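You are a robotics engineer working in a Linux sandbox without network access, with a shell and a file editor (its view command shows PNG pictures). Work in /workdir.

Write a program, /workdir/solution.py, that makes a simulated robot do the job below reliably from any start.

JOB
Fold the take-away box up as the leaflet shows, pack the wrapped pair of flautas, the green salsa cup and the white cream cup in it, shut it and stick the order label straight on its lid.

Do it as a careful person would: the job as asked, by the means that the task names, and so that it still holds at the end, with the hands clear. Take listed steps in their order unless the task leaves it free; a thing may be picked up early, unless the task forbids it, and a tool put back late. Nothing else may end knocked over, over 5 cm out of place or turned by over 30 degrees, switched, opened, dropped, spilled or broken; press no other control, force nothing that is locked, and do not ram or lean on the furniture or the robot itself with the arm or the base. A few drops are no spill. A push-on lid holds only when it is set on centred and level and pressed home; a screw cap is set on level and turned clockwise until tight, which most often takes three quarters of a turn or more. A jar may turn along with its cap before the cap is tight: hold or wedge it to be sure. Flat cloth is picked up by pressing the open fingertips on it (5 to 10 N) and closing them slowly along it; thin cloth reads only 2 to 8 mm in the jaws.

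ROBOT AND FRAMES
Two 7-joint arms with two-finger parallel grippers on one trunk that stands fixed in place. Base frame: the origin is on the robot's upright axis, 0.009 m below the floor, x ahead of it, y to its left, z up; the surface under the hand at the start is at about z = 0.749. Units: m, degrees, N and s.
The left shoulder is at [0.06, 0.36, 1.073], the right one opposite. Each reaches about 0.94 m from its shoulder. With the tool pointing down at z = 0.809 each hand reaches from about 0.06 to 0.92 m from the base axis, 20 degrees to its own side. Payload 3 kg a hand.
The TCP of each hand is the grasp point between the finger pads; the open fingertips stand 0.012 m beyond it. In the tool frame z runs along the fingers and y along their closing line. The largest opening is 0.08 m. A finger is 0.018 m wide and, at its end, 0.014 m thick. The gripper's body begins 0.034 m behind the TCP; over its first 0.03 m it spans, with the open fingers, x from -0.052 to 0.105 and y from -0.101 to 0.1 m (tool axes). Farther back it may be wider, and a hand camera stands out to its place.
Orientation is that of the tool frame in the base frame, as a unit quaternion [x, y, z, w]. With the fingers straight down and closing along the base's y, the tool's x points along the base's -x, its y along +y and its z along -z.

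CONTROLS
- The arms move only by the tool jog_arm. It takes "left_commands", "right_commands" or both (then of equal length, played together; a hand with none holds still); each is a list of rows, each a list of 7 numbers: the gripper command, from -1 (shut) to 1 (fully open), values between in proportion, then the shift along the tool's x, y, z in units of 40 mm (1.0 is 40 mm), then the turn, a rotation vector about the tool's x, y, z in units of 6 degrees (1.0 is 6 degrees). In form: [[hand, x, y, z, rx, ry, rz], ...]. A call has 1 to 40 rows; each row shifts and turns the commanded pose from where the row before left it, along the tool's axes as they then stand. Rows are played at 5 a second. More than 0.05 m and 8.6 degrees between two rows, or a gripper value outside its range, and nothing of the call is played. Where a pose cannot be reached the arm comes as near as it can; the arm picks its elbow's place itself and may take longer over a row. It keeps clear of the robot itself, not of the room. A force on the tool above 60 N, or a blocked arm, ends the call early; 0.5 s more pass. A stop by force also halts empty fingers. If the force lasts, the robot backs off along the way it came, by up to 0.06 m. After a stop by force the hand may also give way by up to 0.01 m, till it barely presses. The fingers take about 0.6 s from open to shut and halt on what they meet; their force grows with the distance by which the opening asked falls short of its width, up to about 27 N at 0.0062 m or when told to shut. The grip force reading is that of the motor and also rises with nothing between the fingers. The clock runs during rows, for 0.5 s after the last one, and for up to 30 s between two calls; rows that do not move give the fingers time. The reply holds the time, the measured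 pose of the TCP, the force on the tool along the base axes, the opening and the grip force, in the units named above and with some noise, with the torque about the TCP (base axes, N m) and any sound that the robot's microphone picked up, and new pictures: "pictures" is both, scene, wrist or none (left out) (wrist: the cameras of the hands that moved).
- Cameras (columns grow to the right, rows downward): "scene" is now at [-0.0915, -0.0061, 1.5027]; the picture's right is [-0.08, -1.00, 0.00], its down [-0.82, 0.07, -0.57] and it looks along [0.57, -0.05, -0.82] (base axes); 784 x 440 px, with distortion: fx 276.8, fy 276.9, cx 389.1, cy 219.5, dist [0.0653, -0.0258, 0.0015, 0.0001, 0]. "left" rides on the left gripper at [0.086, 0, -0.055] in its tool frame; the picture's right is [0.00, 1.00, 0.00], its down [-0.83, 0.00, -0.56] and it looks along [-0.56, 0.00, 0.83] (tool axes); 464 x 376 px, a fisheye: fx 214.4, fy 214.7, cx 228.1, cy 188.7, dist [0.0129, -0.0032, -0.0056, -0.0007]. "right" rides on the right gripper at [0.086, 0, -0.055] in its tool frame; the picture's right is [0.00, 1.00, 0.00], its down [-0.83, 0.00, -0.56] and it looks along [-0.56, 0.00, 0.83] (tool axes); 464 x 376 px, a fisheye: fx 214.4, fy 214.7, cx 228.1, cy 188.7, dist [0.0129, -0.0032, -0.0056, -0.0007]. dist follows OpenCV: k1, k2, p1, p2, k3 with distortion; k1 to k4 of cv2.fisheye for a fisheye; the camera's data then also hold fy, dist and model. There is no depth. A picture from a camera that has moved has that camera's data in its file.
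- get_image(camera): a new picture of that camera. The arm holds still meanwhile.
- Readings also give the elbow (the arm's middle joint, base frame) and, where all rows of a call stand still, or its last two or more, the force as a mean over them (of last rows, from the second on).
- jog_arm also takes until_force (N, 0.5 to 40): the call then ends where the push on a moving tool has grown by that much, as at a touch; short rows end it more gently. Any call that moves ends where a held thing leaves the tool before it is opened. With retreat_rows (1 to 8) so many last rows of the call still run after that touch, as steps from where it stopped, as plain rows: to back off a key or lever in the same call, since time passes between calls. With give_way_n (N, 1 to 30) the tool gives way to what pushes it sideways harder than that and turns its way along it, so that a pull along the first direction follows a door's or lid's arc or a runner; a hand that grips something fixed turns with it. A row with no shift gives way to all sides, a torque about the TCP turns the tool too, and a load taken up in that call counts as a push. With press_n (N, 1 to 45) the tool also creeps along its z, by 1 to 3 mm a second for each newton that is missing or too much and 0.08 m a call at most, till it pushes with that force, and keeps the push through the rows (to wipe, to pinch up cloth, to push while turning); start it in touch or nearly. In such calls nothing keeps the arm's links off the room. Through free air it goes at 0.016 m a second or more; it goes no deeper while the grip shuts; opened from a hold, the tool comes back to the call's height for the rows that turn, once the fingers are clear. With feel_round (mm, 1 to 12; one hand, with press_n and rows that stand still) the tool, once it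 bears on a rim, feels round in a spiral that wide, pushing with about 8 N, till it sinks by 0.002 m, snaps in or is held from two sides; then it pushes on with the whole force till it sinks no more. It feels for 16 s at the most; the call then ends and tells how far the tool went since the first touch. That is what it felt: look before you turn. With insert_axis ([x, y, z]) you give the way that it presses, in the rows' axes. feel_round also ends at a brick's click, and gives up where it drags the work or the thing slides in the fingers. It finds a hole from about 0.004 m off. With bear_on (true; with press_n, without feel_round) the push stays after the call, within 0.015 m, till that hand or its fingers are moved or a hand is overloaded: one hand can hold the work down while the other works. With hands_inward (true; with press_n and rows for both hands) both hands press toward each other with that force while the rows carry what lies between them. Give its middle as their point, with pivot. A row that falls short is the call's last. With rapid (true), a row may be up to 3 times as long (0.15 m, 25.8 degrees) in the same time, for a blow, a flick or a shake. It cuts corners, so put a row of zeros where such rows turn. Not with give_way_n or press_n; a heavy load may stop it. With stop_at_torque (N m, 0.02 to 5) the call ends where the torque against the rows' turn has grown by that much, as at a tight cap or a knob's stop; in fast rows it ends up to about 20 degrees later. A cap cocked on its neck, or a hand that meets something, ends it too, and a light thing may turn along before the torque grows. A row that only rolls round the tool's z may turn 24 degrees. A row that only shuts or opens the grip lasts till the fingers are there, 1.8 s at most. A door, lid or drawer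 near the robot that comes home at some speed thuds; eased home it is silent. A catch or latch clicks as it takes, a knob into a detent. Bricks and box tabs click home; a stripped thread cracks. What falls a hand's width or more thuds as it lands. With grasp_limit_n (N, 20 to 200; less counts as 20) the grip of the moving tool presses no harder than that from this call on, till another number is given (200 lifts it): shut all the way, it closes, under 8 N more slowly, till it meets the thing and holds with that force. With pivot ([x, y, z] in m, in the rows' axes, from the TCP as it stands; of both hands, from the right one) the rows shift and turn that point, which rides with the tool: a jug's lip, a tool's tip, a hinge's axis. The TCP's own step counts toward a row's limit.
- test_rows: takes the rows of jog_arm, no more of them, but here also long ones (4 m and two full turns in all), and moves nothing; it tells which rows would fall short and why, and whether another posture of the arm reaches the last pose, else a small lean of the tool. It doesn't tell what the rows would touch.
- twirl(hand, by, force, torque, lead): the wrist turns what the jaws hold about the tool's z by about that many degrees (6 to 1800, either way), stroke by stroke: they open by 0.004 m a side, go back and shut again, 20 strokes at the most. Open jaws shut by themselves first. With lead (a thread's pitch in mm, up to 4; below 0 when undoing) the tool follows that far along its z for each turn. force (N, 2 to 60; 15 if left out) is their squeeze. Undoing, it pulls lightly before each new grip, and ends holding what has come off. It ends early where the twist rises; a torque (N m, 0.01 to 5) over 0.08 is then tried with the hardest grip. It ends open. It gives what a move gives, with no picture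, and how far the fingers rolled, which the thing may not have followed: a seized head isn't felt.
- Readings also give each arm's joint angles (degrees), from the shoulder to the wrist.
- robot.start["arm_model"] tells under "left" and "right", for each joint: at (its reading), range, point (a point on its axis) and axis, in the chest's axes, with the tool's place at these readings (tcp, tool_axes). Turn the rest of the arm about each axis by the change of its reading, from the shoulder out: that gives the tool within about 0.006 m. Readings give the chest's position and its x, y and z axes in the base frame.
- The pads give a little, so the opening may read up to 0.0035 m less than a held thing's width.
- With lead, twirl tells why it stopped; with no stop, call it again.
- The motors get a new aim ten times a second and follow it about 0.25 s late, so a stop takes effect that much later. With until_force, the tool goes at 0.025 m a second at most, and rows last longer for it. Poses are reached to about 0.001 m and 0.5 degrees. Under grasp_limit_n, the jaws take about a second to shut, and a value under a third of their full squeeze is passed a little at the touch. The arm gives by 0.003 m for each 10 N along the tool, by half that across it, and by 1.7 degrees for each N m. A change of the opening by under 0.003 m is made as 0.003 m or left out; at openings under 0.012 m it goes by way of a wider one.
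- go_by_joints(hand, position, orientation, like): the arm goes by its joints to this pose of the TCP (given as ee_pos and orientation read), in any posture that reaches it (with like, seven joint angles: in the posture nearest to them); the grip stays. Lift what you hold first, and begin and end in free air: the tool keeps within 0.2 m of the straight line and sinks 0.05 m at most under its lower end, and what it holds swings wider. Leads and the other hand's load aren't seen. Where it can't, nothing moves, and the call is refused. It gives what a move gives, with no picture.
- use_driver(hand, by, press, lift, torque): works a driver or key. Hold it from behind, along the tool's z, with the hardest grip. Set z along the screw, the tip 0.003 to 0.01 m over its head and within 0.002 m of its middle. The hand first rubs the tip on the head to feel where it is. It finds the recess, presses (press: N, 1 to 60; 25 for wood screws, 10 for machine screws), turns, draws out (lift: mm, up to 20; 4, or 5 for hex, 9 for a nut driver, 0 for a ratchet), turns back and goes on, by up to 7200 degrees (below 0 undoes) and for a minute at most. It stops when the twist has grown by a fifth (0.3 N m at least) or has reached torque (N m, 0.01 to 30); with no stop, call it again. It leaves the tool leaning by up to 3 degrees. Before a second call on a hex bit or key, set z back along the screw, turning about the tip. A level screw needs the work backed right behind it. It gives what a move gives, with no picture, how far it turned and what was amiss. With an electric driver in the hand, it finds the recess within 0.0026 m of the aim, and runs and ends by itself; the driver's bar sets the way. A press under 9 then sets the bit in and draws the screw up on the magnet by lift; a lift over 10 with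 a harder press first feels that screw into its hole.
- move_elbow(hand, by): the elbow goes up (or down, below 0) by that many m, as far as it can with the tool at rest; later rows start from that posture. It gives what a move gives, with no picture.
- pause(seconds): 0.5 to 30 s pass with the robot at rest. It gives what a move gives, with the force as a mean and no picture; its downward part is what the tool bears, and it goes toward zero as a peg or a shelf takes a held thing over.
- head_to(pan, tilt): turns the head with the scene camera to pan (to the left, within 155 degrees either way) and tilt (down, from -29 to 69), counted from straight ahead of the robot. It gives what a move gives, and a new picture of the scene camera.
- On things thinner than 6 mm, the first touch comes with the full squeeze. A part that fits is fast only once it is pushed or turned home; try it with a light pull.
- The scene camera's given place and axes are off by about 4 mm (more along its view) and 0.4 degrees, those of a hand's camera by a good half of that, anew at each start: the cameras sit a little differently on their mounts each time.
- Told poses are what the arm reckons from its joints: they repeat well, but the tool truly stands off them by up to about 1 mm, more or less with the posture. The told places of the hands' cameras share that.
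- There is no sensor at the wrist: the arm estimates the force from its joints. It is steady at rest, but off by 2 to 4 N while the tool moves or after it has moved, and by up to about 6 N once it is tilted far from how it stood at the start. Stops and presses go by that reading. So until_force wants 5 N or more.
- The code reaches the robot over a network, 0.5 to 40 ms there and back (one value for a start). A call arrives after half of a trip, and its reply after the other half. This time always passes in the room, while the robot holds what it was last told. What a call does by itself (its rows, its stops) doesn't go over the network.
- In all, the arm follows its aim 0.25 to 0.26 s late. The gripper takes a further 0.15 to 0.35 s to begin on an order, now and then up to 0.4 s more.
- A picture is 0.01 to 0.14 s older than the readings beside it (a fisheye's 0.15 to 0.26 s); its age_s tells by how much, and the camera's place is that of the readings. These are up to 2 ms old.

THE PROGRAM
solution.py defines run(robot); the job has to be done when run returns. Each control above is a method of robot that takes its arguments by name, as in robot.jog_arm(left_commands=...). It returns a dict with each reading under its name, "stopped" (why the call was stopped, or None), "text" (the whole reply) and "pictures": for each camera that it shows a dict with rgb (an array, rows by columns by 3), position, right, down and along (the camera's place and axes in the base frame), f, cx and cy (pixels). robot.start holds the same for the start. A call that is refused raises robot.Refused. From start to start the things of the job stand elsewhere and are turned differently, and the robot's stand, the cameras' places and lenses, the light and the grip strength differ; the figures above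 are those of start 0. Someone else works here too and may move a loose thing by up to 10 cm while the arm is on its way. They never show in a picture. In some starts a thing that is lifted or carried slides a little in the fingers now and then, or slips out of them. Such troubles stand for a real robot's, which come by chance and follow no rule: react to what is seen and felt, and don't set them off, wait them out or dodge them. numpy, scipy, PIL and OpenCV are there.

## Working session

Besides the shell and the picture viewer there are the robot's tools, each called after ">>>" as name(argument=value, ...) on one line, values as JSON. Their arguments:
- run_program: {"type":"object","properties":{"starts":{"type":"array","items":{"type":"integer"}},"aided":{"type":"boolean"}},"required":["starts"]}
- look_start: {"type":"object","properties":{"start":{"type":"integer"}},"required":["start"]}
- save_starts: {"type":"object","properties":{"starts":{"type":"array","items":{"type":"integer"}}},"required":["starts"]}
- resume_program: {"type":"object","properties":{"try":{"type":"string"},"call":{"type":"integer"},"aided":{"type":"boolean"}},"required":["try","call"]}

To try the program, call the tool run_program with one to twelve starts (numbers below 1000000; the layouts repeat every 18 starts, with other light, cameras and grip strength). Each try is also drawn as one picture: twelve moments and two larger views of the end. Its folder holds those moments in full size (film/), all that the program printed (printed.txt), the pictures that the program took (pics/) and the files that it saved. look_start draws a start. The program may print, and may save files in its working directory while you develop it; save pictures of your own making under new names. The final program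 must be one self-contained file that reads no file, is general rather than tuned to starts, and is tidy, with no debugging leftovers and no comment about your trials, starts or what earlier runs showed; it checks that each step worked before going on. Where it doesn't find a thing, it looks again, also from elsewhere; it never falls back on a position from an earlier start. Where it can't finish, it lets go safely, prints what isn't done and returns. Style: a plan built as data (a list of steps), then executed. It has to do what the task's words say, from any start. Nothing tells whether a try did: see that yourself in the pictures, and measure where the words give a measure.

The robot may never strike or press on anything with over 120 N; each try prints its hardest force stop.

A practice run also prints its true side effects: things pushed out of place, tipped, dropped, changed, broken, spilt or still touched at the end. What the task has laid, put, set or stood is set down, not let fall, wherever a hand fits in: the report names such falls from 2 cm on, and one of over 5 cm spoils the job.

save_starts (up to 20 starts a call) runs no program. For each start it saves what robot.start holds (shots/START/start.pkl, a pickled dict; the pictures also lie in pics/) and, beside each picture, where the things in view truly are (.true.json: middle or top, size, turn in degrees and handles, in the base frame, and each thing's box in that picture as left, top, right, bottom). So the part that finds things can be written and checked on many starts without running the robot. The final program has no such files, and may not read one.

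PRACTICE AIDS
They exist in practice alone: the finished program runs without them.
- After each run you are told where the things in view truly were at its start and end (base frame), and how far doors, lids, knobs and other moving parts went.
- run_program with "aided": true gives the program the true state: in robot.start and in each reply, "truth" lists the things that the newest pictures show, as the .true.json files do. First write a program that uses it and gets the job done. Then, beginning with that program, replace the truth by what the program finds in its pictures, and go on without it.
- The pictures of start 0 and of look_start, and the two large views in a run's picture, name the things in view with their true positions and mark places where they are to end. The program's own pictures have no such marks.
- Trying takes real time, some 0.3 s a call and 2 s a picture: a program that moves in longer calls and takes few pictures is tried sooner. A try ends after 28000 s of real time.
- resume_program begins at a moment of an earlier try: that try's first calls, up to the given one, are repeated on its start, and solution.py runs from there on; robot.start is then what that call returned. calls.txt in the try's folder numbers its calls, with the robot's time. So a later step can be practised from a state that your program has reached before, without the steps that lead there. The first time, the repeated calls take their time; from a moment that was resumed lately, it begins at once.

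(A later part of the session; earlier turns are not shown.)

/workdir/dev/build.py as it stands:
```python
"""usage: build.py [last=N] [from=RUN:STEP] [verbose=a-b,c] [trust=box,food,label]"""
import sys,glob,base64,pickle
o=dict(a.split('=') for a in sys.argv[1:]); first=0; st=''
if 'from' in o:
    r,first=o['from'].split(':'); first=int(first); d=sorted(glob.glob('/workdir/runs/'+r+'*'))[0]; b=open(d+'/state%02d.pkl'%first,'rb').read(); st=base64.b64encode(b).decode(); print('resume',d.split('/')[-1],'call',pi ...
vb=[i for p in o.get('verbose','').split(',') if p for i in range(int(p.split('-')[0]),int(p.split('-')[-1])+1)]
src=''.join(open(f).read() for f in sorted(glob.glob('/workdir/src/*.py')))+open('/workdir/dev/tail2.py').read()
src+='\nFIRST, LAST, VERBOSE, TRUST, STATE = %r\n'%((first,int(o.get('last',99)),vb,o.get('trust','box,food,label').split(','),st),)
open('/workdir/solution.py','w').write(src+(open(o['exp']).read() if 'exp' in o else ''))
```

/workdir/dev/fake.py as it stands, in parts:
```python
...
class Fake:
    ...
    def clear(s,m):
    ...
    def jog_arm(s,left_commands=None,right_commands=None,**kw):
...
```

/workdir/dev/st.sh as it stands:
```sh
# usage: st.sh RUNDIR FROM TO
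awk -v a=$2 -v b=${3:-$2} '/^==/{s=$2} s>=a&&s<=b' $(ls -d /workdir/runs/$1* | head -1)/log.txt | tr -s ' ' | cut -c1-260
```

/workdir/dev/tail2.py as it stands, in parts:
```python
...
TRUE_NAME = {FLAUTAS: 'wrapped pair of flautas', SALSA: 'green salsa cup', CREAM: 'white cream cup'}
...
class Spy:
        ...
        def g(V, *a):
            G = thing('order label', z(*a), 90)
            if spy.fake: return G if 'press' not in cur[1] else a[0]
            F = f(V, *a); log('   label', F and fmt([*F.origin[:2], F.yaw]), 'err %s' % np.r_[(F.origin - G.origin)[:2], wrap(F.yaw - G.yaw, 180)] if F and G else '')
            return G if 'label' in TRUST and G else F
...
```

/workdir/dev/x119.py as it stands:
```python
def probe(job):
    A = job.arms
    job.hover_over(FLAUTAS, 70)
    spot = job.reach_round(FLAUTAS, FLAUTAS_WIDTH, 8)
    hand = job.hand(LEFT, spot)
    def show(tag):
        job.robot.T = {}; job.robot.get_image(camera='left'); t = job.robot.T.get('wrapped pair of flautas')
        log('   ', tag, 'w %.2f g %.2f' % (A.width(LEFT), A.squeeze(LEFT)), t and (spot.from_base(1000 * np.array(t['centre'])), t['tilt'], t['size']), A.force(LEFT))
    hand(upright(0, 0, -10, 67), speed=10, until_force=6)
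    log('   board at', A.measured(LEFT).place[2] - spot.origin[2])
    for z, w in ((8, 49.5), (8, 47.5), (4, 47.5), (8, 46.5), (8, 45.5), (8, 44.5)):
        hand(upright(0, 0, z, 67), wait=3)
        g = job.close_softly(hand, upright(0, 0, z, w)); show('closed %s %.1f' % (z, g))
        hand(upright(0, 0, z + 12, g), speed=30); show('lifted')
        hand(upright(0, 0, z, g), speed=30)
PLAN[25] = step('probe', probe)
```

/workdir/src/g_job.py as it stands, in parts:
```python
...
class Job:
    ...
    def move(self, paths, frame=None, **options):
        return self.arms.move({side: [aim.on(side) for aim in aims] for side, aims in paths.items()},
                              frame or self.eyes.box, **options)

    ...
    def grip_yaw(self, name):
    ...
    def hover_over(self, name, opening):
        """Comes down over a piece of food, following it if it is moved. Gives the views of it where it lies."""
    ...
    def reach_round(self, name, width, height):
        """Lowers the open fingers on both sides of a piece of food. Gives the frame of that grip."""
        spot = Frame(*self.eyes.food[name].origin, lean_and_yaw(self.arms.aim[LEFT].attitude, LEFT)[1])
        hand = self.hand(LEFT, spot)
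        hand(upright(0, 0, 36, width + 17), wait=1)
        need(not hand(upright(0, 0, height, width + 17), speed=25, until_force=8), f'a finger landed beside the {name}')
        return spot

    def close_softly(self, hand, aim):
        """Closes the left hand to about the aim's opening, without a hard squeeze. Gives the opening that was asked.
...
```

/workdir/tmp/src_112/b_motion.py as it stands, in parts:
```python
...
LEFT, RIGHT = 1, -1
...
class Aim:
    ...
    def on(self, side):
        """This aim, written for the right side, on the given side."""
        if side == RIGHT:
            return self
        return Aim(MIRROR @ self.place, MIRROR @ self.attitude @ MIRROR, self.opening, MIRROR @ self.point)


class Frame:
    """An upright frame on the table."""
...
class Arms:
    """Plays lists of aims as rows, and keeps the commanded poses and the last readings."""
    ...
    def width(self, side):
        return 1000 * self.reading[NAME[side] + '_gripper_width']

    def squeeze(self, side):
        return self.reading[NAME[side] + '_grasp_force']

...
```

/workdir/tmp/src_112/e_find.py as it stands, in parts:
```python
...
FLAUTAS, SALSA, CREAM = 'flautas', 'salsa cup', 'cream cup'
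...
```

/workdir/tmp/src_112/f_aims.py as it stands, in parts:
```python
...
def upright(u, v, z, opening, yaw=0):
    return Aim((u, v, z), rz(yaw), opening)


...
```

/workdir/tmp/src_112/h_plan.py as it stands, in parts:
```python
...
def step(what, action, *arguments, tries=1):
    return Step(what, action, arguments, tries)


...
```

>>> resume_program(try="118_start36", call=202, aided=true)

```text
start 36: the program ran to its end; ended at 433 s after 87 calls; force stops 0; side effects: order flautas broken; picture: runs/119_start36/film.png
truly, at the start (base frame, m): take-away box middle [0.387, -0.082, 0.75], turned -80.0 degrees; wrapped pair of flautas middle [0.486, 0.282, 0.77], turned -81.0 degrees; take-away box inside top [0.391, -0.081, 0.752], turned -80.0 degrees; green salsa cup middle [0.379, 0.308, 0.769], turned -81.0 degrees; white cream cup middle [0.393, 0.223, 0.769], turned -81.0 degrees; order label middle [0.407, -0.47, 0.824], turned -85.0 degrees; pink prep board middle [0.428, 0.272, 0.753], turned -81.0 degrees; take-away box right lid wing middle [0.588, -0.159, 0.75], turned to 0.0 degrees (shut 90.0, open 0.0); box leaflet middle [0.822, -0.069, 0.881], turned -96.0 degrees; take-away box right back ear middle [0.498, -0.187, 0.75], turned to 0.0 degrees (shut 90.0, open 0.0); take-away box left inner wall middle [0.353, 0.115, 0.75], turned to 0.0 degrees (shut 90.0, open 0.0); striped tortilla cloth middle [0.624, 0.428, 0.767], its own corners [[0.728, 0.387, 0.753], [0.68, 0.469, 0.755], [0.574, 0.402, 0.756], [0.661, 0.422, 0.771]], 19% lying open; take-away box lid middle [0.568, -0.051, 0.75], turned to -0.0 degrees (shut 90.0, open 0.0); take-away box left back ear middle [0.456, 0.054, 0.75], turned to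 0.0 degrees (shut 90.0, open 0.0); take-away box left wall top middle [0.359, 0.081, 0.75], turned to 0.0 degrees (shut 90.0, open 0.0); take-away box tuck flap middle [0.655, -0.036, 0.75], turned to -0.0 degrees (shut 90.0, open 0.0)
truly, at the end (base frame, m): take-away box middle [0.415, -0.048, 0.75], turned -89.0 degrees; wrapped pair of flautas middle [0.487, 0.282, 0.77], turned -80.0 degrees; take-away box inside top [0.419, -0.048, 0.752], turned -89.0 degrees; green salsa cup middle [0.379, 0.308, 0.769], turned -81.0 degrees; white cream cup middle [0.393, 0.223, 0.769], turned -81.0 degrees; order label middle [0.407, -0.47, 0.824], turned -85.0 degrees; pink prep board middle [0.428, 0.272, 0.753], turned -81.0 degrees; take-away box right wall top middle [0.416, -0.143, 0.814], turned to 79.7 degrees (shut 90.0, open 0.0); take-away box right lid wing middle [0.517, -0.137, 0.865], turned to 81.7 degrees (shut 90.0, open 0.0); take-away box right outer wall middle [0.416, -0.146, 0.782], turned to 89.6 degrees (shut 90.0, open 0.0); take-away box right inner wall middle [0.416, -0.139, 0.783], turned to 99.5 degrees (shut 90.0, open 0.0); striped tortilla cloth middle [0.624, 0.428, 0.767], its own corners [[0.728, 0.387, 0.753], [0.68, 0.469, 0.755], [0.574, 0.402, 0.756], [0.661, 0.422, 0.771]], 19% lying open; take-away box left outer wall middle [0.414, 0.051, 0.782], turned to 89.6 degrees (shut 90.0, open 0.0); take-away box left wall top middle [0.414, 0.048, 0.814], turned to 80.3 degrees (shut 90.0, open 0.0); take-away box left inner wall middle [0.414, 0.044, 0.783], turned to 99.0 degrees (shut 90.0, open 0.0); take-away box left lid wing middle [0.515, 0.044, 0.865], turned to 81.8 degrees (shut 90.0, open 0.0)
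truly, parts that move: take-away box right lid wing turns from 90 (shut) to 0 (open) degrees: 0 at the start, 0 to 146.3 on the way, 81.7 at the end; take-away box right back ear turns from 90 (shut) to 0 (open) degrees: 0 at the start, 0 to 129.3 on the way, 89.5 at the end; take-away box left inner wall turns from 90 (shut) to 0 (open) degrees: 0 at the start, 0 to 112.8 on the way, 99 at the end; take-away box lid turns from 90 (shut) to 0 (open) degrees: -0 at the start, -99.1 to 3.7 on the way, -57.8 at the end; take-away box left back ear turns from 90 (shut) to 0 (open) degrees: 0 at the start, -0.1 to 136.8 on the way, 89.5 at the end; take-away box left wall top turns from 90 (shut) to 0 (open) degrees: 0 at the start, 0 to 99.4 on the way, 80.3 at the end; take-away box tuck flap turns from 90 (shut) to 0 (open) degrees: -0 at the start, -0 to 124.3 on the way, 69.1 at the end; take-away box right inner wall turns from 90 (shut) to 0 (open) degrees: 0 at the start, 0 to 114.8 on the way, 99.5 at the end
```

```bash
cd /workdir && grep -E "closed|lifted|board at|TROUBLE|heard" runs/119*/log.txt
```

```text
   board at 0.7167470766738688
    closed 8 49.3 w 49.30 g 1.20 (array([-0.4,  0.2, 13.4]), 0, [0.132, 0.05, 0.026]) [-0.6  1.  -0.1]
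    lifted w 49.30 g 0.60 (array([-0.4,  0.2, 24.4]), 0, [0.132, 0.05, 0.026]) [-0.1  1.8 -2.5]
    closed 8 47.7 w 47.40 g 2.40 (array([-0.2,  1.2, 13.4]), 0, [0.132, 0.05, 0.026]) [-0.1 -0.7  0.4]
    lifted w 47.40 g 2.20 (array([-0.4,  0.2, 25.4]), 0, [0.132, 0.05, 0.026]) [-1.4 -1.1 -3.8]
    closed 4 47.8 w 48.50 g 3.20 (array([-0.2,  1.2, 13.4]), 0, [0.132, 0.05, 0.026]) [-0.1  1.   0.7]
    lifted w 48.50 g 3.30 (array([-0.2,  1.2, 24.4]), 0, [0.132, 0.05, 0.026]) [-1.5  0.5 -2.3]
    closed 8 46.8 w 46.70 g 4.10 (array([-0.2,  1.2, 13.4]), 0, [0.132, 0.05, 0.026]) [-1.   0.2  0.7]
    lifted w 46.70 g 4.30 (array([-0.4,  0.2, 25.4]), 0, [0.132, 0.05, 0.026]) [-0.4  1.5 -1.4]
    closed 8 46.1 w 46.40 g 0.00 (array([-0.2,  1.2, 13.4]), 0, [0.132, 0.05, 0.026]) [-0.6  0.3  0.9]
    lifted w 46.40 g 0.10 (array([-0.2,  1.2, 13.4]), 0, [0.132, 0.05, 0.026]) [-0.3  0.7 -1. ]
    closed 8 44.7 w 44.50 g 0.00 (array([-0.2,  1.2, 13.4]), 0, [0.132, 0.05, 0.026]) [ 0.8 -0.5  0.2]
    lifted w 44.50 g 0.20 (array([-0.2,  1.2, 13.4]), 0, [0.132, 0.05, 0.026]) [-1.7  1.4 -1.1]
```

```bash
cd /workdir && mv dev/x119.py tmp/e119.py; cat tmp/e113.py tmp/an113.py tmp/e114.py; ls -d runs/11[345]*; grep -vE "look|flautas \[|cup \[" runs/119*/log.txt | tr -s ' ' | sed 's/L\[0 0 //; s/(array.*//' | tr '\n' ';' | cut -c1-2500
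```

```text
import time, random
def curve(job):
    A,E,R=job.arms,job.eyes,job.robot
    rnd=random.Random(5); out=open('g.txt','w')
    def o(w,n=1): return R.jog_arm(left_commands=[[w/40-1,0,0,0,0,0,0]]*n)
    def rd(r): return '%.2f %.2f %.1f %d %d'%(r['t'],1000*r['left_gripper_width'],r['left_grasp_force'],'left the tool' in r['text'],'crack' in r['text'])
    done=0
    for name in (SALSA,CREAM):
        E.box.origin[2]=1000*R.all[TRUE_NAME[FLAUTAS]]['foot_top_z'][0]-8
        job.hover_over(name,80)
        t=R.all[TRUE_NAME[name]]; D=round(1000*t['size'][1]); spot=Frame(*E.food[name].origin[:2],1000*t['foot_top_z'][0],job.grip_yaw(name))
        go=lambda z,w,**k: Arms.move(A,{LEFT:[upright(0,0,z,w)]},spot,**k)
        go(15,D+14,speed=60); miss=0
        while done<160 and miss<4:
            order=D-rnd.choice((1,2,2,3,3,4)); pre=min(order+rnd.choice((3,3,4,5,6,7,10,14,19)),D+18); n=rnd.choice((1,5)); sl=rnd.uniform(0,.2)
            o(D+12); r0=o(pre); time.sleep(sl); r1=o(order,n); r2=R.pause(seconds=.6)
            print(D,pre,order,n,'%.3f'%sl,rd(r0),rd(r1),rd(r2),file=out,flush=True); done+=1
            miss=miss+1 if r2['left_grasp_force']<.8 and r1['left_grasp_force']<.8 and order<D-1 else 0
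        o(76); go(80,76)
        if done>=160: break
PLAN=[PLAN[0],step('curve',curve)]
import numpy as np,sys,collections
for s in sys.argv[1:]:
    a=np.loadtxt(f'runs/{s}/g.txt')
    D,pre,o,n,sl,t0,w0,g0,L0,c0,t1,w1,g1,L1,c1,t2,w2,g2,L2,c2=a.T
    print(s,'D',set(D),len(a))
    for d in sorted(set(D-o)):
        m=D-o==d
        cl=collections.Counter('%.1f/%.0f'%(w-q,g) if g<13 else 'B' for w,q,g in zip(w2[m],o[m],np.maximum(g1,g2)[m]))
        print(' D-%d'%d,' '.join('%sx%d'%kv for kv in sorted(cl.items(),key=lambda kv:-kv[1])))
    B=np.maximum(g1,g2)>13
    print('  by step',' '.join('%d:%d/%d'%(k,B[pre-o==k].sum(),(pre-o==k).sum()) for k in sorted(set(pre-o))),' by n',[(k,int(B[n==k].sum()),int((n==k).sum())) for k in (1,5)])
import time, random
def curve(job):
    A,E,R=job.arms,job.eyes,job.robot
    rnd=random.Random(6); out=open('g.txt','w')
    def o(w,n=1): return R.jog_arm(left_commands=[[w/40-1,0,0,0,0,0,0]]*n)
    W=lambda r:1000*r['left_gripper_width']
    def rd(r): return '%.2f %.1f %d'%(W(r),r['left_grasp_force'],'left the tool' in r['text'])
    name=SALSA
    E.box.origin[2]=1000*R.all[TRUE_NAME[FLAUTAS]]['foot_top_z'][0]-8
    job.hover_over(name,80)
    t=R.all[TRUE_NAME[name]]; D=round(1000*t['size'][1]); spot=Frame(*E.food[name].origin[:2],1000*t['foot_top_z'][0],job.grip_yaw(name))
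    go=lambda z,w,**k: Arms.move(A,{LEFT:[upright(0,0,z,w)]},spot,**k)
    go(15,D+14,speed=60)
    for done in range(130):
        w=W(o(D+16)); ws=[w]+[W(o(w-4*i)) for i in (1,2,3)]
        order=D-rnd.uniform(1.3,3.2)
        r1=o(order,3); r2=o(order,3)
        print(D,'%.3f'%order,*['%.2f'%x for x in ws],rd(r1),rd(r2),file=out,flush=True)
    o(76); go(80,76)
PLAN=[PLAN[0],step('curve',curve)]
runs/113_start26
runs/113_start3
runs/113_start31
runs/113_start57
runs/114_start26
runs/114_start3
runs/114_start31
runs/115_start26
runs/115_start31
runs/115_start57
runs/115_start63
== 25 probe @202; t345 L[437 273 939] w80.0 ; t349 110] w70.1 ; t352 40] w70.1 ; t354 36] w67.0 ; t356 8] w67.0 ; t358 -10] d[-0 1 11] w67.0 stopped in row 6 (left hand): TOUCH ; board at 0.7167470766738688; t359 8] w67.0 ; t360 8] w64.0 ; t361 8] w67.0 ; t362 8] w63.0 ; t364 8] w60.0 ; t365 8] w65.0 ; t366 8] w61.0 ; t368 8] w49.3 ; closed 8 49.3 w 49.30 g 1.20 ; t369 20] w49.3 ; lifted w 49.30 g 0.60 ; t370 8] w49.4 ; t371 8] w67.4 ; t372 8] w64.3 ; t374 8] w67.4 ; t375 8] w63.4 ; t376 8] w60.5 ; t377 8] w65.4 ; t379 8] w61.4 ; t380 8] w47.4 g2 ; closed 8 47.7 w 47.40 g 2.40 ; t381 20] w47.4 g2 ; lifted w 47.40 g 2.20 ; t382 8] w47.5 g3 ; t384 4] w67.5 ; t385 4] w64.5 ; t386 4] w67.5 ; t387 4] w63.5 ; t389 4] w60.5 ; t390 4] w65.4 ; t391 4] w61.4 ; t393 4] w48.5 g3 ; closed 4 47.8 w 48.50 g 3.20 ; t394 16] w48.5 g3 ; lifted w 48.50 g 3.30 ; t394 4] w48.3 g3 ; t396 8] w67.5 ; t397 8] w64.5 ; t398 8] w67.5 ; t400 8] w63.5 ; t401 8] w60.5 ; t402 8] w65.4 ; t403 8] w61.4 ; t405 8] w46.7 g4 ; closed 8 46.8 w 46.70 g 4.10 ; t406 20] w46.7 g4 ; lifted w 46.70 g 4.30 ; t407 8] w46.9 g4 ; t409 8] w66.9 ; t410 8] w63.8 ; t411 8] w66.9 ; t412 8] w62.7 ; t414 8] w59.8 ; t415 8] w64.8 ; t416 8] w60.8 ; t418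 8] w46.4 ; closed 8 46.1 w 46.40 g 0.00 ; t419 20] w46.4 ; lifted w 46.40 g 0.10 ; t420 8] w46.4 ; t422 8] w67.4 ; t423 8] w64.3 ; t424 8] w67.4 ; t425 8] w63.4 ; t426 8] w60.5 ; t428 8] w65.4 ; t429 8] w61.4 ; t431 8] w44.5 ; closed 8 44.7 w 44.50 g 0.00 ; t432 20] w44.5 ; lifted w 44.50 g 0.20 ; t432 8] w44.5 ;END box[-0 -0 1] y1 t0 BW=90 L=-58 LLW=82 LWT=80 RIW=100 RLW=82 RWT=80 TF=69;
```

```bash
cd /workdir && cat tmp/e115.py; for r in runs/115_*; do echo $r; head -3 $r/g.txt; done; python - <<'E'
import numpy as np,glob
for s in sorted(glob.glob('runs/114_*')):
    a=np.loadtxt(s+'/g.txt')
    D,o=a[:,0],a[:,1]; ws=a[:,2:6]+[0,4,8,12]; p=ws.mean(1)-12
    t=p+np.round(o-p); w,g=a[:,9],a[:,10]; w1,g1=a[:,6],a[:,7]
    print(s,len(a))
    i=np.argsort(t-o)
    print(' '.join('%+.2f:%.1f/%.1f/%.0f'%(t[k]-o[k],D[k]-t[k],w[k]-t[k],max(g[k],g1[k])) for k in i))
E
```

```text
import random
def curve(job):
    A,E,R=job.arms,job.eyes,job.robot
    rnd=random.Random(6); out=open('g.txt','w')
    E.box.origin[2]=1000*R.all[TRUE_NAME[FLAUTAS]]['foot_top_z'][0]-8
    job.hover_over(FLAUTAS,70); spot=job.reach_round(FLAUTAS,50,8)
    ws=[]
    def hand(a,**k): Arms.move(A,{LEFT:[a.on(LEFT)]},spot,**k); ws.append(A.width(LEFT))
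    miss=0
    for k in range(40):
        ws.clear(); hand(upright(0,0,8,67))
        o=job.close_softly(hand,upright(0,0,8,48 if k<25 else 47.5)); a=(A.width(LEFT),A.squeeze(LEFT)); A.rest(1)
        print('%.2f'%o,'%.1f/%.1f'%a,'%.1f/%.1f'%(A.width(LEFT),A.squeeze(LEFT)),*['%.1f'%w for w in ws[:7]],file=out,flush=True)
        miss=miss+1 if A.squeeze(LEFT)<.6 else 0
        if miss>2: break
    hand(upright(0,0,8,70))
PLAN=[PLAN[0],step('curve',curve)]
runs/115_start26
48.30 48.4/2.1 48.4/2.1 67.0 63.9 67.0 62.9 60.1 65.1 61.1
48.65 48.4/1.8 48.4/1.6 67.3 64.2 67.3 63.2 60.5 65.4 61.4
47.90 48.0/2.8 48.0/2.7 66.7 63.5 66.7 62.6 59.5 64.5 60.5
runs/115_start31
48.30 48.2/1.4 48.2/1.5 67.0 64.1 67.0 63.0 60.1 65.2 60.8
48.65 48.6/1.9 48.6/1.2 67.3 64.4 67.3 63.4 60.5 65.2 61.2
47.90 48.2/3.4 48.2/2.7 66.6 63.7 66.6 62.6 59.8 64.4 60.5
runs/115_start57
48.30 48.5/3.3 48.5/3.6 67.0 64.0 67.0 63.0 60.1 65.1 60.9
47.95 48.3/3.9 48.3/4.0 66.6 63.6 66.6 62.6 59.6 64.7 60.7
48.70 48.9/2.7 48.9/2.5 67.4 64.5 67.4 63.4 60.5 65.3 61.3
runs/115_start63
48.30 48.6/1.9 48.6/2.1 67.0 64.1 67.0 63.0 60.1 65.2 60.8
47.85 48.2/2.5 48.2/2.4 67.7 64.4 67.7 63.4 60.5 65.5 61.6
48.55 48.6/1.7 48.6/1.8 67.3 64.1 67.3 63.4 60.1 65.2 61.2
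runs/114_start26 130
-0.49:2.7/1.0/5 -0.49:3.7/1.4/8 -0.49:3.7/1.4/8 -0.48:2.0/0.7/3 -0.47:3.0/-2.1/46 -0.44:2.4/-0.2/9 -0.43:2.3/-0.3/9 -0.42:2.7/0.7/5 -0.42:2.7/1.0/5 -0.42:2.4/0.7/5 -0.41:2.3/-0.3/8 -0.40:2.7/1.0/6 -0.40:2.0/0.3/3 -0.40:3.4/-2.0/45 -0.40:2.2/0.5/4 -0.40:2.2/0.5/4 -0.37:1.7/-0.9/8 -0.35:3.3/1.0/7 -0.34:1.7/0.4/3 -0.33:3.3/1.0/7 -0.32:3.0/1.0/6 -0.31:3.0/1.0/6 -0.31:2.3/0.6/4 -0.31:2.3/0.6/4 -0.31:2.7/0.7/5 -0.28:2.0/0.7/3 -0.27:3.1/1.1/6 -0.26:2.7/0.7/6 -0.26:1.7/0.4/3 -0.26:3.0/1.0/7 -0.25:2.7/0.7/6 -0.24:1.7/0.4/2 -0.22:2.4/0.7/5 -0.22:2.3/0.6/4 -0.22:2.0/0.3/3 -0.21:2.7/1.0/5 -0.20:2.7/1.0/5 -0.20:1.7/0.4/2 -0.20:2.7/0.7/5 -0.20:2.5/0.8/5 -0.20:3.0/1.0/6 -0.20:3.0/1.0/6 -0.18:1.7/0.4/2 -0.17:1.7/0.4/3 -0.17:2.3/0.6/4 -0.17:3.2/1.0/7 -0.16:1.7/0.4/2 -0.16:3.0/1.0/7 -0.16:2.2/0.5/45 -0.16:3.0/1.0/6 -0.13:2.7/0.7/6 -0.13:3.0/1.0/7 -0.12:3.3/1.0/7 -0.11:2.3/0.6/4 -0.10:2.7/0.7/6 -0.10:2.7/0.7/45 -0.09:2.0/0.3/4 -0.08:1.4/0.1/2 -0.08:1.7/0.4/3 -0.07:2.0/0.7/4 -0.05:2.7/0.7/43 -0.05:3.0/0.4/11 -0.04:1.7/0.4/3 -0.04:2.3/-0.3/10 -0.03:2.3/-0.3/9 -0.02:1.3/0.3/2 -0.01:2.4/-0.5/11 -0.01:2.7/-0.2/11 -0.01:2.4/0.7/5 +0.01:1.3/0.3/2 +0.02:3.0/0.1/10 +0.02:1.7/0.4/39 +0.03:2.3/0.6/44 +0.03:1.3/0.3/2 +0.04:2.7/0.1/11 +0.04:3.0/0.1/10 +0.05:2.0/-0.6/9 +0.06:1.7/-0.9/9 +0.07:1.7/-0.6/10 +0.08:2.7/9.4/46 +0.09:2.7/0.1/10 +0.10:2.7/0.1/11 +0.12:2.0/-0.6/10 +0.13:3.0/0.1/10 +0.14:1.7/-0.9/9 +0.15:1.2/-0.0/3 +0.15:1.3/0.3/38 +0.15:1.7/-0.9/10 +0.15:2.7/9.4/46 +0.15:1.7/-0.9/10 +0.15:1.7/-0.9/10 +0.16:1.7/-0.9/9 +0.17:2.0/0.3/46 +0.18:2.7/-2.7/45 +0.18:2.3/0.0/43 +0.18:1.7/-0.9/9 +0.19:3.0/0.1/10 +0.21:1.7/0.4/42 +0.22:2.3/-3.1/45 +0.23:2.3/-3.1/44 +0.25:2.3/0.3/45 +0.26:1.7/-0.9/9 +0.26:1.7/-0.9/9 +0.26:2.4/-2.7/47 +0.27:2.0/0.2/46 +0.28:1.2/-1.4/8 +0.29:1.7/-0.9/9 +0.29:2.7/-0.2/10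 +0.30:1.0/-1.6/8 +0.31:1.7/-0.9/9 +0.33:2.7/0.1/9 +0.33:1.7/-0.9/9 +0.34:2.7/-0.2/10 +0.35:2.7/-3.0/47 +0.35:2.4/-0.5/44 +0.37:2.7/0.1/10 +0.37:1.3/-1.3/9 +0.39:1.4/-0.9/10 +0.39:2.3/-0.3/45 +0.40:2.4/-0.2/10 +0.41:1.7/-0.9/9 +0.42:1.7/-0.9/10 +0.42:1.2/-1.0/9 +0.43:1.7/-0.3/5 +0.44:1.3/-1.3/9 +0.46:2.7/-2.7/47 +0.47:1.7/-0.3/5 +0.48:1.7/-0.9/9 +0.49:2.3/0.0/7 +0.50:2.3/-0.3/11
runs/114_start3 130
-0.50:3.7/1.8/6 -0.50:1.9/1.1/3 -0.48:2.9/1.5/5 -0.48:2.0/1.0/2 -0.45:2.2/1.2/3 -0.44:3.2/1.9/4 -0.44:2.2/1.2/3 -0.44:3.4/1.5/5 -0.43:2.2/1.2/3 -0.42:2.7/1.5/4 -0.42:2.9/1.5/4 -0.41:2.4/1.2/3 -0.40:2.7/1.5/3 -0.40:2.2/1.2/3 -0.39:3.2/1.9/4 -0.38:2.0/1.0/2 -0.38:2.0/1.0/2 -0.37:2.2/1.2/3 -0.37:3.4/1.9/4 -0.37:2.2/1.2/3 -0.36:3.4/1.9/5 -0.36:2.2/1.2/3 -0.35:2.5/1.3/3 -0.35:3.4/1.9/5 -0.34:1.7/0.9/2 -0.34:2.4/1.2/3 -0.29:3.0/1.6/4 -0.28:2.7/1.5/4 -0.27:3.4/1.7/5 -0.27:2.2/1.2/3 -0.26:2.2/1.2/2 -0.26:2.0/1.0/2 -0.26:2.9/1.5/4 -0.26:2.7/1.5/4 -0.25:2.0/1.0/3 -0.24:2.2/1.2/3 -0.24:2.7/1.5/4 -0.23:3.0/1.6/3 -0.22:1.7/0.9/2 -0.22:2.5/1.3/3 -0.22:2.4/1.2/3 -0.20:2.4/1.2/3 -0.19:2.2/1.2/3 -0.19:2.7/1.5/4 -0.17:2.2/1.2/3 -0.17:1.5/0.7/2 -0.17:1.7/0.9/2 -0.16:1.7/0.9/2 -0.16:2.9/1.5/4 -0.16:2.7/1.5/3 -0.15:2.7/1.5/4 -0.14:3.0/1.6/4 -0.14:2.7/1.5/3 -0.14:2.7/1.5/3 -0.13:1.9/1.1/3 -0.11:3.2/1.9/4 -0.08:2.9/1.2/5 -0.07:2.7/1.5/3 -0.03:2.0/1.0/3 -0.03:1.7/-1.9/21 -0.00:1.7/0.9/2 +0.02:2.7/1.5/4 +0.02:2.7/1.5/3 +0.02:3.0/1.3/5 +0.03:2.0/-1.6/18 +0.04:1.4/0.8/2 +0.06:3.0/1.1/6 +0.07:2.7/1.5/3 +0.07:1.2/-2.4/17 +0.08:2.7/1.2/4 +0.09:1.9/-1.7/20 +0.09:2.9/1.5/4 +0.11:2.7/1.2/4 +0.11:3.0/1.1/6 +0.12:1.9/-1.7/18 +0.13:2.7/1.5/3 +0.13:1.5/0.5/3 +0.13:2.7/1.2/4 +0.13:2.7/1.0/5 +0.14:1.4/-2.2/17 +0.14:1.9/-1.7/19 +0.14:2.0/1.0/3 +0.15:2.0/1.0/2 +0.15:2.0/0.6/4 +0.17:2.4/1.2/3 +0.18:2.0/0.5/5 +0.18:2.0/0.8/3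 +0.18:1.7/-1.9/21 +0.20:2.4/0.9/4 +0.20:1.9/-1.7/18 +0.21:1.7/-1.9/18 +0.23:1.7/-1.9/18 +0.24:1.7/-1.9/20 +0.24:2.7/1.2/5 +0.25:1.9/0.5/4 +0.26:1.4/-2.2/17 +0.26:1.9/0.5/4 +0.26:2.9/1.0/6 +0.26:1.0/-2.6/17 +0.27:2.7/1.2/6 +0.27:2.7/1.2/5 +0.27:1.2/-2.4/17 +0.27:2.0/0.5/4 +0.27:2.2/0.8/4 +0.30:1.5/-2.1/18 +0.32:2.7/0.8/5 +0.32:1.9/0.5/5 +0.32:2.2/0.8/4 +0.33:2.7/1.0/5 +0.35:2.2/0.8/4 +0.36:1.7/0.5/3 +0.36:1.0/-2.6/17 +0.36:1.4/0.4/19 +0.36:2.4/0.9/4 +0.37:2.0/0.5/5 +0.40:2.0/0.5/4 +0.40:0.9/-2.7/16 +0.40:2.4/0.9/4 +0.40:2.4/0.9/4 +0.41:1.0/-2.6/17 +0.43:1.4/0.4/3 +0.43:1.0/-2.6/17 +0.44:2.2/0.8/4 +0.44:0.9/-2.7/17 +0.45:1.9/0.4/5 +0.45:2.4/0.9/5 +0.45:0.9/0.1/2 +0.45:1.7/0.5/3 +0.48:2.4/0.9/5 +0.48:1.4/-2.2/18
runs/114_start31 130
-0.49:3.2/1.2/7 -0.48:2.2/0.6/5 -0.48:2.9/-1.2/46 -0.47:3.2/1.2/8 -0.45:2.9/-1.2/46 -0.45:2.2/-0.0/10 -0.44:1.9/-0.1/10 -0.43:2.6/-1.5/46 -0.42:3.2/1.2/8 -0.42:1.9/-0.1/10 -0.42:2.9/0.9/6 -0.40:2.1/0.9/4 -0.38:2.9/0.9/7 -0.37:2.2/1.0/4 -0.37:1.9/0.7/3 -0.36:3.5/1.5/9 -0.36:3.1/1.1/7 -0.34:2.6/1.0/6 -0.34:2.9/0.9/7 -0.34:2.5/0.9/5 -0.34:1.9/0.7/4 -0.33:3.1/1.1/7 -0.32:2.5/0.9/5 -0.32:2.2/0.6/4 -0.31:2.3/0.7/5 -0.30:3.1/1.1/7 -0.30:2.9/0.9/7 -0.30:1.6/0.4/3 -0.30:2.9/1.3/6 -0.29:2.3/0.7/5 -0.28:3.3/1.3/9 -0.27:2.9/1.3/7 -0.27:1.9/0.7/3 -0.27:2.9/1.3/6 -0.27:2.1/0.9/4 -0.26:2.9/0.9/7 -0.25:3.1/1.1/7 -0.24:3.3/1.3/9 -0.23:1.9/0.7/3 -0.23:2.2/1.0/4 -0.22:1.9/0.7/4 -0.21:2.9/0.9/7 -0.20:3.2/1.2/8 -0.19:3.0/1.0/6 -0.19:3.2/1.2/7 -0.17:2.2/0.6/5 -0.15:2.3/0.7/5 -0.13:3.1/1.1/8 -0.12:1.9/0.7/4 -0.11:2.9/0.9/8 -0.10:1.6/0.4/3 -0.10:3.1/1.1/7 -0.10:1.9/-0.4/11 -0.10:1.9/-0.4/11 -0.09:2.1/0.9/4 -0.09:2.9/1.3/51 -0.09:3.1/1.1/7 -0.08:1.9/0.7/4 -0.07:2.9/0.9/8 -0.07:2.9/0.9/7 -0.05:1.9/0.7/4 -0.05:1.9/0.7/4 -0.04:2.9/-1.2/47 -0.02:2.2/-1.9/46 -0.02:1.9/0.7/4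 -0.02:2.9/0.9/7 -0.02:1.9/-0.4/11 -0.01:1.5/0.3/3 -0.01:1.9/0.7/4 +0.01:1.9/0.7/4 +0.01:1.9/-0.1/11 +0.02:1.5/-2.2/42 +0.03:2.2/-1.9/46 +0.04:1.9/-0.1/10 +0.05:1.2/0.4/2 +0.06:1.2/0.4/2 +0.07:2.3/-1.8/47 +0.08:2.1/-0.2/10 +0.09:1.9/0.7/4 +0.09:1.9/-0.4/11 +0.09:1.2/-2.5/41 +0.09:2.9/0.6/12 +0.10:2.2/-1.9/46 +0.10:1.2/-2.5/41 +0.11:1.9/-0.4/11 +0.11:1.9/-2.2/46 +0.12:1.9/-0.4/11 +0.12:3.1/0.8/13 +0.13:2.9/0.6/12 +0.14:2.1/-2.0/46 +0.15:2.1/-0.2/12 +0.15:1.2/-2.5/41 +0.16:1.9/-2.2/46 +0.16:2.3/-1.8/47 +0.16:1.2/-0.8/10 +0.17:2.2/-1.9/46 +0.18:1.9/-2.2/45 +0.18:2.9/0.9/49 +0.19:1.9/-2.2/46 +0.19:2.2/-1.9/47 +0.20:2.3/-1.8/47 +0.20:1.9/-0.4/11 +0.20:2.6/0.6/8 +0.21:2.2/-1.9/47 +0.24:2.9/0.6/12 +0.25:1.9/-2.2/46 +0.25:1.9/-2.2/46 +0.25:1.9/-0.4/11 +0.25:2.9/0.6/12 +0.26:2.5/0.5/8 +0.26:2.9/0.6/12 +0.28:2.6/0.6/50 +0.28:1.1/-0.9/10 +0.29:1.9/-2.2/46 +0.31:2.2/-1.9/47 +0.32:2.2/-1.9/47 +0.32:1.3/-0.7/10 +0.39:1.1/-0.9/10 +0.40:1.9/0.3/7 +0.40:1.1/-0.9/10 +0.42:1.9/-2.2/46 +0.43:0.9/-0.3/4 +0.44:1.3/-0.7/10 +0.45:2.5/0.2/11 +0.45:1.2/-0.8/10 +0.47:2.2/0.2/8 +0.47:2.3/0.3/8 +0.48:2.1/-2.0/47 +0.48:2.3/0.3/52 +0.49:2.5/0.5/9
```

```bash
cd /workdir && cat > tmp/e120.py <<'E'
import time, random
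def curve(job):
    A,E,R=job.arms,job.eyes,job.robot
    rnd=random.Random(6); out=open('g.txt','w'); out2=open('f.txt','w')
    def o(w,n=1): return R.jog_arm(left_commands=[[w/40-1,0,0,0,0,0,0]]*n, grasp_limit_n=200)
    W=lambda r:1000*r['left_gripper_width']
    def rd(r): return '%.2f %.1f %d'%(W(r),r['left_grasp_force'],'left the tool' in r['text'])
    E.box.origin[2]=1000*R.all[TRUE_NAME[FLAUTAS]]['foot_top_z'][0]-8
    job.hover_over(FLAUTAS,70); spot=job.reach_round(FLAUTAS,50,8)
    ws=[]
    def hand(a,**k): Arms.move(A,{LEFT:[a.on(LEFT)]},spot,**k); ws.append((A.width(LEFT),A.reading['t']))
    miss=0
    for k in range(32):
        ws.clear(); hand(upright(0,0,8,67))
        od=job.close_softly(hand,upright(0,0,8,48.5-(k//8)/2)); a=(A.width(LEFT),A.squeeze(LEFT))
        print('%.2f'%od,'%.1f/%.1f'%a,'dt %.2f'%(ws[-1][1]-ws[-2][1]),*['%.1f'%w[0] for w in ws[:7]],file=out2,flush=True)
        miss=miss+1 if A.squeeze(LEFT)<.4 else 0
        if miss>1: break
    for w in range(48,38,-1):
        hand(upright(0,0,8,67)); od=job.close_softly(hand,upright(0,0,8,w)); print('probe %.2f %.1f/%.1f'%(od,A.width(LEFT),A.squeeze(LEFT)),'dt %.2f'%(ws[-1][1]-ws[-2][1]),file=out2,flush=True)
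    hand(upright(0,0,8,70)); hand(upright(0,0,100,70))
    name=SALSA
    job.hover_over(name,80)
    t=R.all[TRUE_NAME[name]]; D=round(1000*t['size'][1]); spot=Frame(*E.food[name].origin[:2],1000*t['foot_top_z'][0],job.grip_yaw(name))
    go=lambda z,w,**k: Arms.move(A,{LEFT:[upright(0,0,z,w)]},spot,**k)
    go(15,D+14,speed=60)
    for done in range(70):
        w=W(o(D+16)); ws=[w]+[W(o(w-4*i)) for i in (1,2,3)]
        order=D-rnd.uniform(1.3,3.2)
        r1=o(order,3); r2=o(order,3)
        print(D,'%.3f'%order,*['%.2f'%x for x in ws],rd(r1),rd(r2),file=out,flush=True)
    o(76); go(80,76)
PLAN=[PLAN[0],step('curve',curve)]
E
python dev/build.py trust= exp=tmp/e120.py; sh dev/st.sh 118_start36 2 | head
```

```text
== 2 take the front wall @29
 t36 R[95 -38 13] w79.8 L[-130 75 31] w79.8 
 t37 R[95 -38 -4] d[0 -0 7] w79.8 F[-5 -5 23] 
 t39 L[-123 75 1] d[-2 1 -0] w80.0 F[-5 3 0] 
 t42 L[-76 75 125] w80.0 
 t42 L[-34 75 133] w80.0 
 t44 L[-34 75 133] w3.5 
 t46 L[-34 75 133] w2.9 
 t48 R[155 -238 163] w79.8 
```

>>> run_program(starts=[36,21], aided=true)

```text
start 36: the program ran to its end; ended at 915 s after 763 calls; force stops 0; side effects: order flautas broken; picture: runs/120_start36/film.png
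truly, at the start (base frame, m): take-away box middle [0.387, -0.082, 0.75], turned -80.0 degrees; wrapped pair of flautas middle [0.486, 0.282, 0.77], turned -81.0 degrees; take-away box inside top [0.391, -0.081, 0.752], turned -80.0 degrees; green salsa cup middle [0.379, 0.308, 0.769], turned -81.0 degrees; white cream cup middle [0.393, 0.223, 0.769], turned -81.0 degrees; order label middle [0.407, -0.47, 0.824], turned -85.0 degrees; pink prep board middle [0.428, 0.272, 0.753], turned -81.0 degrees; take-away box right lid wing middle [0.588, -0.159, 0.75], turned to 0.0 degrees (shut 90.0, open 0.0); box leaflet middle [0.822, -0.069, 0.881], turned -96.0 degrees; take-away box right back ear middle [0.498, -0.187, 0.75], turned to 0.0 degrees (shut 90.0, open 0.0); take-away box left inner wall middle [0.353, 0.115, 0.75], turned to 0.0 degrees (shut 90.0, open 0.0); striped tortilla cloth middle [0.624, 0.428, 0.767], its own corners [[0.728, 0.387, 0.753], [0.68, 0.469, 0.755], [0.574, 0.402, 0.756], [0.661, 0.422, 0.771]], 19% lying open; take-away box lid middle [0.568, -0.051, 0.75], turned to -0.0 degrees (shut 90.0, open 0.0); take-away box left back ear middle [0.456, 0.054, 0.75], turned to 0.0 degrees (shut 90.0, open 0.0); take-away box left wall top middle [0.359, 0.081, 0.75], turned to 0.0 degrees (shut 90.0, open 0.0); take-away box tuck flap middle [0.655, -0.036, 0.75], turned to -0.0 degrees (shut 90.0, open 0.0)
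truly, at the end (base frame, m): take-away box middle [0.387, -0.082, 0.75], turned -80.0 degrees; wrapped pair of flautas middle [0.486, 0.282, 0.77], turned -80.0 degrees; take-away box inside top [0.391, -0.081, 0.752], turned -80.0 degrees; green salsa cup middle [0.409, 0.305, 0.769], turned -82.0 degrees; white cream cup middle [0.393, 0.223, 0.769], turned -81.0 degrees; order label middle [0.407, -0.47, 0.824], turned -85.0 degrees; pink prep board middle [0.428, 0.272, 0.753], turned -81.0 degrees; take-away box right back ear middle [0.498, -0.187, 0.75], turned to 0.0 degrees (shut 90.0, open 0.0); take-away box right wall top middle [0.415, -0.244, 0.75], turned to 0.0 degrees (shut 90.0, open 0.0); take-away box right outer wall middle [0.409, -0.21, 0.75], turned to 0.0 degrees (shut 90.0, open 0.0); take-away box right inner wall middle [0.42, -0.278, 0.75], turned to 0.0 degrees (shut 90.0, open 0.0); take-away box left inner wall middle [0.353, 0.115, 0.75], turned to 0.0 degrees (shut 90.0, open 0.0); take-away box right lid wing middle [0.588, -0.159, 0.75], turned to 0.0 degrees (shut 90.0, open 0.0); take-away box right front ear middle [0.317, -0.218, 0.75], turned to -0.0 degrees (shut 90.0, open 0.0); take-away box back wall middle [0.478, -0.066, 0.75], turned to -0.0 degrees (shut 90.0, open 0.0); take-away box left wall top middle [0.359, 0.081, 0.75], turned to 0.0 degrees (shut 90.0, open 0.0)
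truly, parts that move: take-away box right lid wing turns from 90 (shut) to 0 (open) degrees: 0 at the start, 0 to 0 on the way, 0 at the end; take-away box right back ear turns from 90 (shut) to 0 (open) degrees: 0 at the start, 0 to 0 on the way, 0 at the end; take-away box left inner wall turns from 90 (shut) to 0 (open) degrees: 0 at the start, 0 to 0 on the way, 0 at the end; take-away box lid turns from 90 (shut) to 0 (open) degrees: -0 at the start, -0 to -0 on the way, -0 at the end; take-away box left back ear turns from 90 (shut) to 0 (open) degrees: 0 at the start, 0 to 0 on the way, 0 at the end; take-away box left wall top turns from 90 (shut) to 0 (open) degrees: 0 at the start, 0 to 0 on the way, 0 at the end; take-away box tuck flap turns from 90 (shut) to 0 (open) degrees: -0 at the start, -0 to -0 on the way, -0 at the end; take-away box right inner wall turns from 90 (shut) to 0 (open) degrees: 0 at the start, 0 to 0 on the way, 0 at the end

start 21: the program ran to its end; ended at 934 s after 802 calls; force stops 0; side effects: order flautas broken; picture: runs/120_start21/film.png
truly, at the start (base frame, m): take-away box middle [0.405, -0.004, 0.738], turned -112.0 degrees; wrapped pair of flautas middle [0.313, 0.335, 0.758], turned 85.0 degrees; take-away box inside top [0.408, -0.005, 0.74], turned -112.0 degrees; green salsa cup middle [0.407, 0.286, 0.757], turned 85.0 degrees; white cream cup middle [0.415, 0.367, 0.757], turned 85.0 degrees; order label middle [0.51, -0.446, 0.812], turned -47.0 degrees; take-away box back wall middle [0.491, -0.039, 0.738], turned to -0.0 degrees (shut 90.0, open 0.0); take-away box right back ear middle [0.444, -0.152, 0.738], turned to 0.0 degrees (shut 90.0, open 0.0); take-away box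 lid middle [0.576, -0.073, 0.738], turned to -0.0 degrees (shut 90.0, open 0.0); take-away box right lid wing middle [0.535, -0.176, 0.738], turned to 0.0 degrees (shut 90.0, open 0.0); take-away box right outer wall middle [0.356, -0.124, 0.738], turned to 0.0 degrees (shut 90.0, open 0.0); take-away box left inner wall middle [0.479, 0.181, 0.738], turned to 0.0 degrees (shut 90.0, open 0.0); pink prep board middle [0.37, 0.33, 0.741], turned 85.0 degrees; take-away box left back ear middle [0.535, 0.075, 0.738], turned to 0.0 degrees (shut 90.0, open 0.0); take-away box right wall top middle [0.343, -0.157, 0.738], turned to 0.0 degrees (shut 90.0, open 0.0); take-away box left lid wing middle [0.618, 0.029, 0.738], turned to 0.0 degrees (shut 90.0, open 0.0)
truly, at the end (base frame, m): take-away box middle [0.405, -0.004, 0.738], turned -112.0 degrees; wrapped pair of flautas middle [0.313, 0.335, 0.758], turned 85.0 degrees; take-away box inside top [0.408, -0.005, 0.74], turned -112.0 degrees; green salsa cup middle [0.41, 0.287, 0.757], turned 85.0 degrees; white cream cup middle [0.415, 0.367, 0.757], turned 85.0 degrees; order label middle [0.51, -0.446, 0.812], turned -47.0 degrees; pink prep board middle [0.37, 0.33, 0.741], turned 85.0 degrees; take-away box left inner wall middle [0.479, 0.181, 0.738], turned to 0.0 degrees (shut 90.0, open 0.0); take-away box left wall top middle [0.466, 0.149, 0.738], turned to 0.0 degrees (shut 90.0, open 0.0); take-away box left front ear middle [0.365, 0.144, 0.738], turned to -0.0 degrees (shut 90.0, open 0.0); take-away box right back ear middle [0.444, -0.152, 0.738], turned to 0.0 degrees (shut 90.0, open 0.0); take-away box right lid wing middle [0.535, -0.176, 0.738], turned to 0.0 degrees (shut 90.0, open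 0.0); take-away box left outer wall middle [0.453, 0.117, 0.738], turned to 0.0 degrees (shut 90.0, open 0.0); take-away box right outer wall middle [0.356, -0.124, 0.738], turned to 0.0 degrees (shut 90.0, open 0.0); take-away box back wall middle [0.491, -0.039, 0.738], turned to -0.0 degrees (shut 90.0, open 0.0); take-away box right wall top middle [0.343, -0.157, 0.738], turned to 0.0 degrees (shut 90.0, open 0.0)
truly, parts that move: take-away box back wall turns from 90 (shut) to 0 (open) degrees: -0 at the start, -0 to -0 on the way, -0 at the end; take-away box right back ear turns from 90 (shut) to 0 (open) degrees: 0 at the start, 0 to 0 on the way, 0 at the end; take-away box lid turns from 90 (shut) to 0 (open) degrees: -0 at the start, -0 to -0 on the way, -0 at the end; take-away box right lid wing turns from 90 (shut) to 0 (open) degrees: 0 at the start, 0 to 0 on the way, 0 at the end; take-away box right outer wall turns from 90 (shut) to 0 (open) degrees: 0 at the start, 0 to 0 on the way, 0 at the end; take-away box left inner wall turns from 90 (shut) to 0 (open) degrees: 0 at the start, 0 to 0 on the way, 0 at the end; take-away box left back ear turns from 90 (shut) to 0 (open) degrees: 0 at the start, 0 to 0 on the way, 0 at the end; take-away box right wall top turns from 90 (shut) to 0 (open) degrees: 0 at the start, 0 to 0 on the way, 0 at the end
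```

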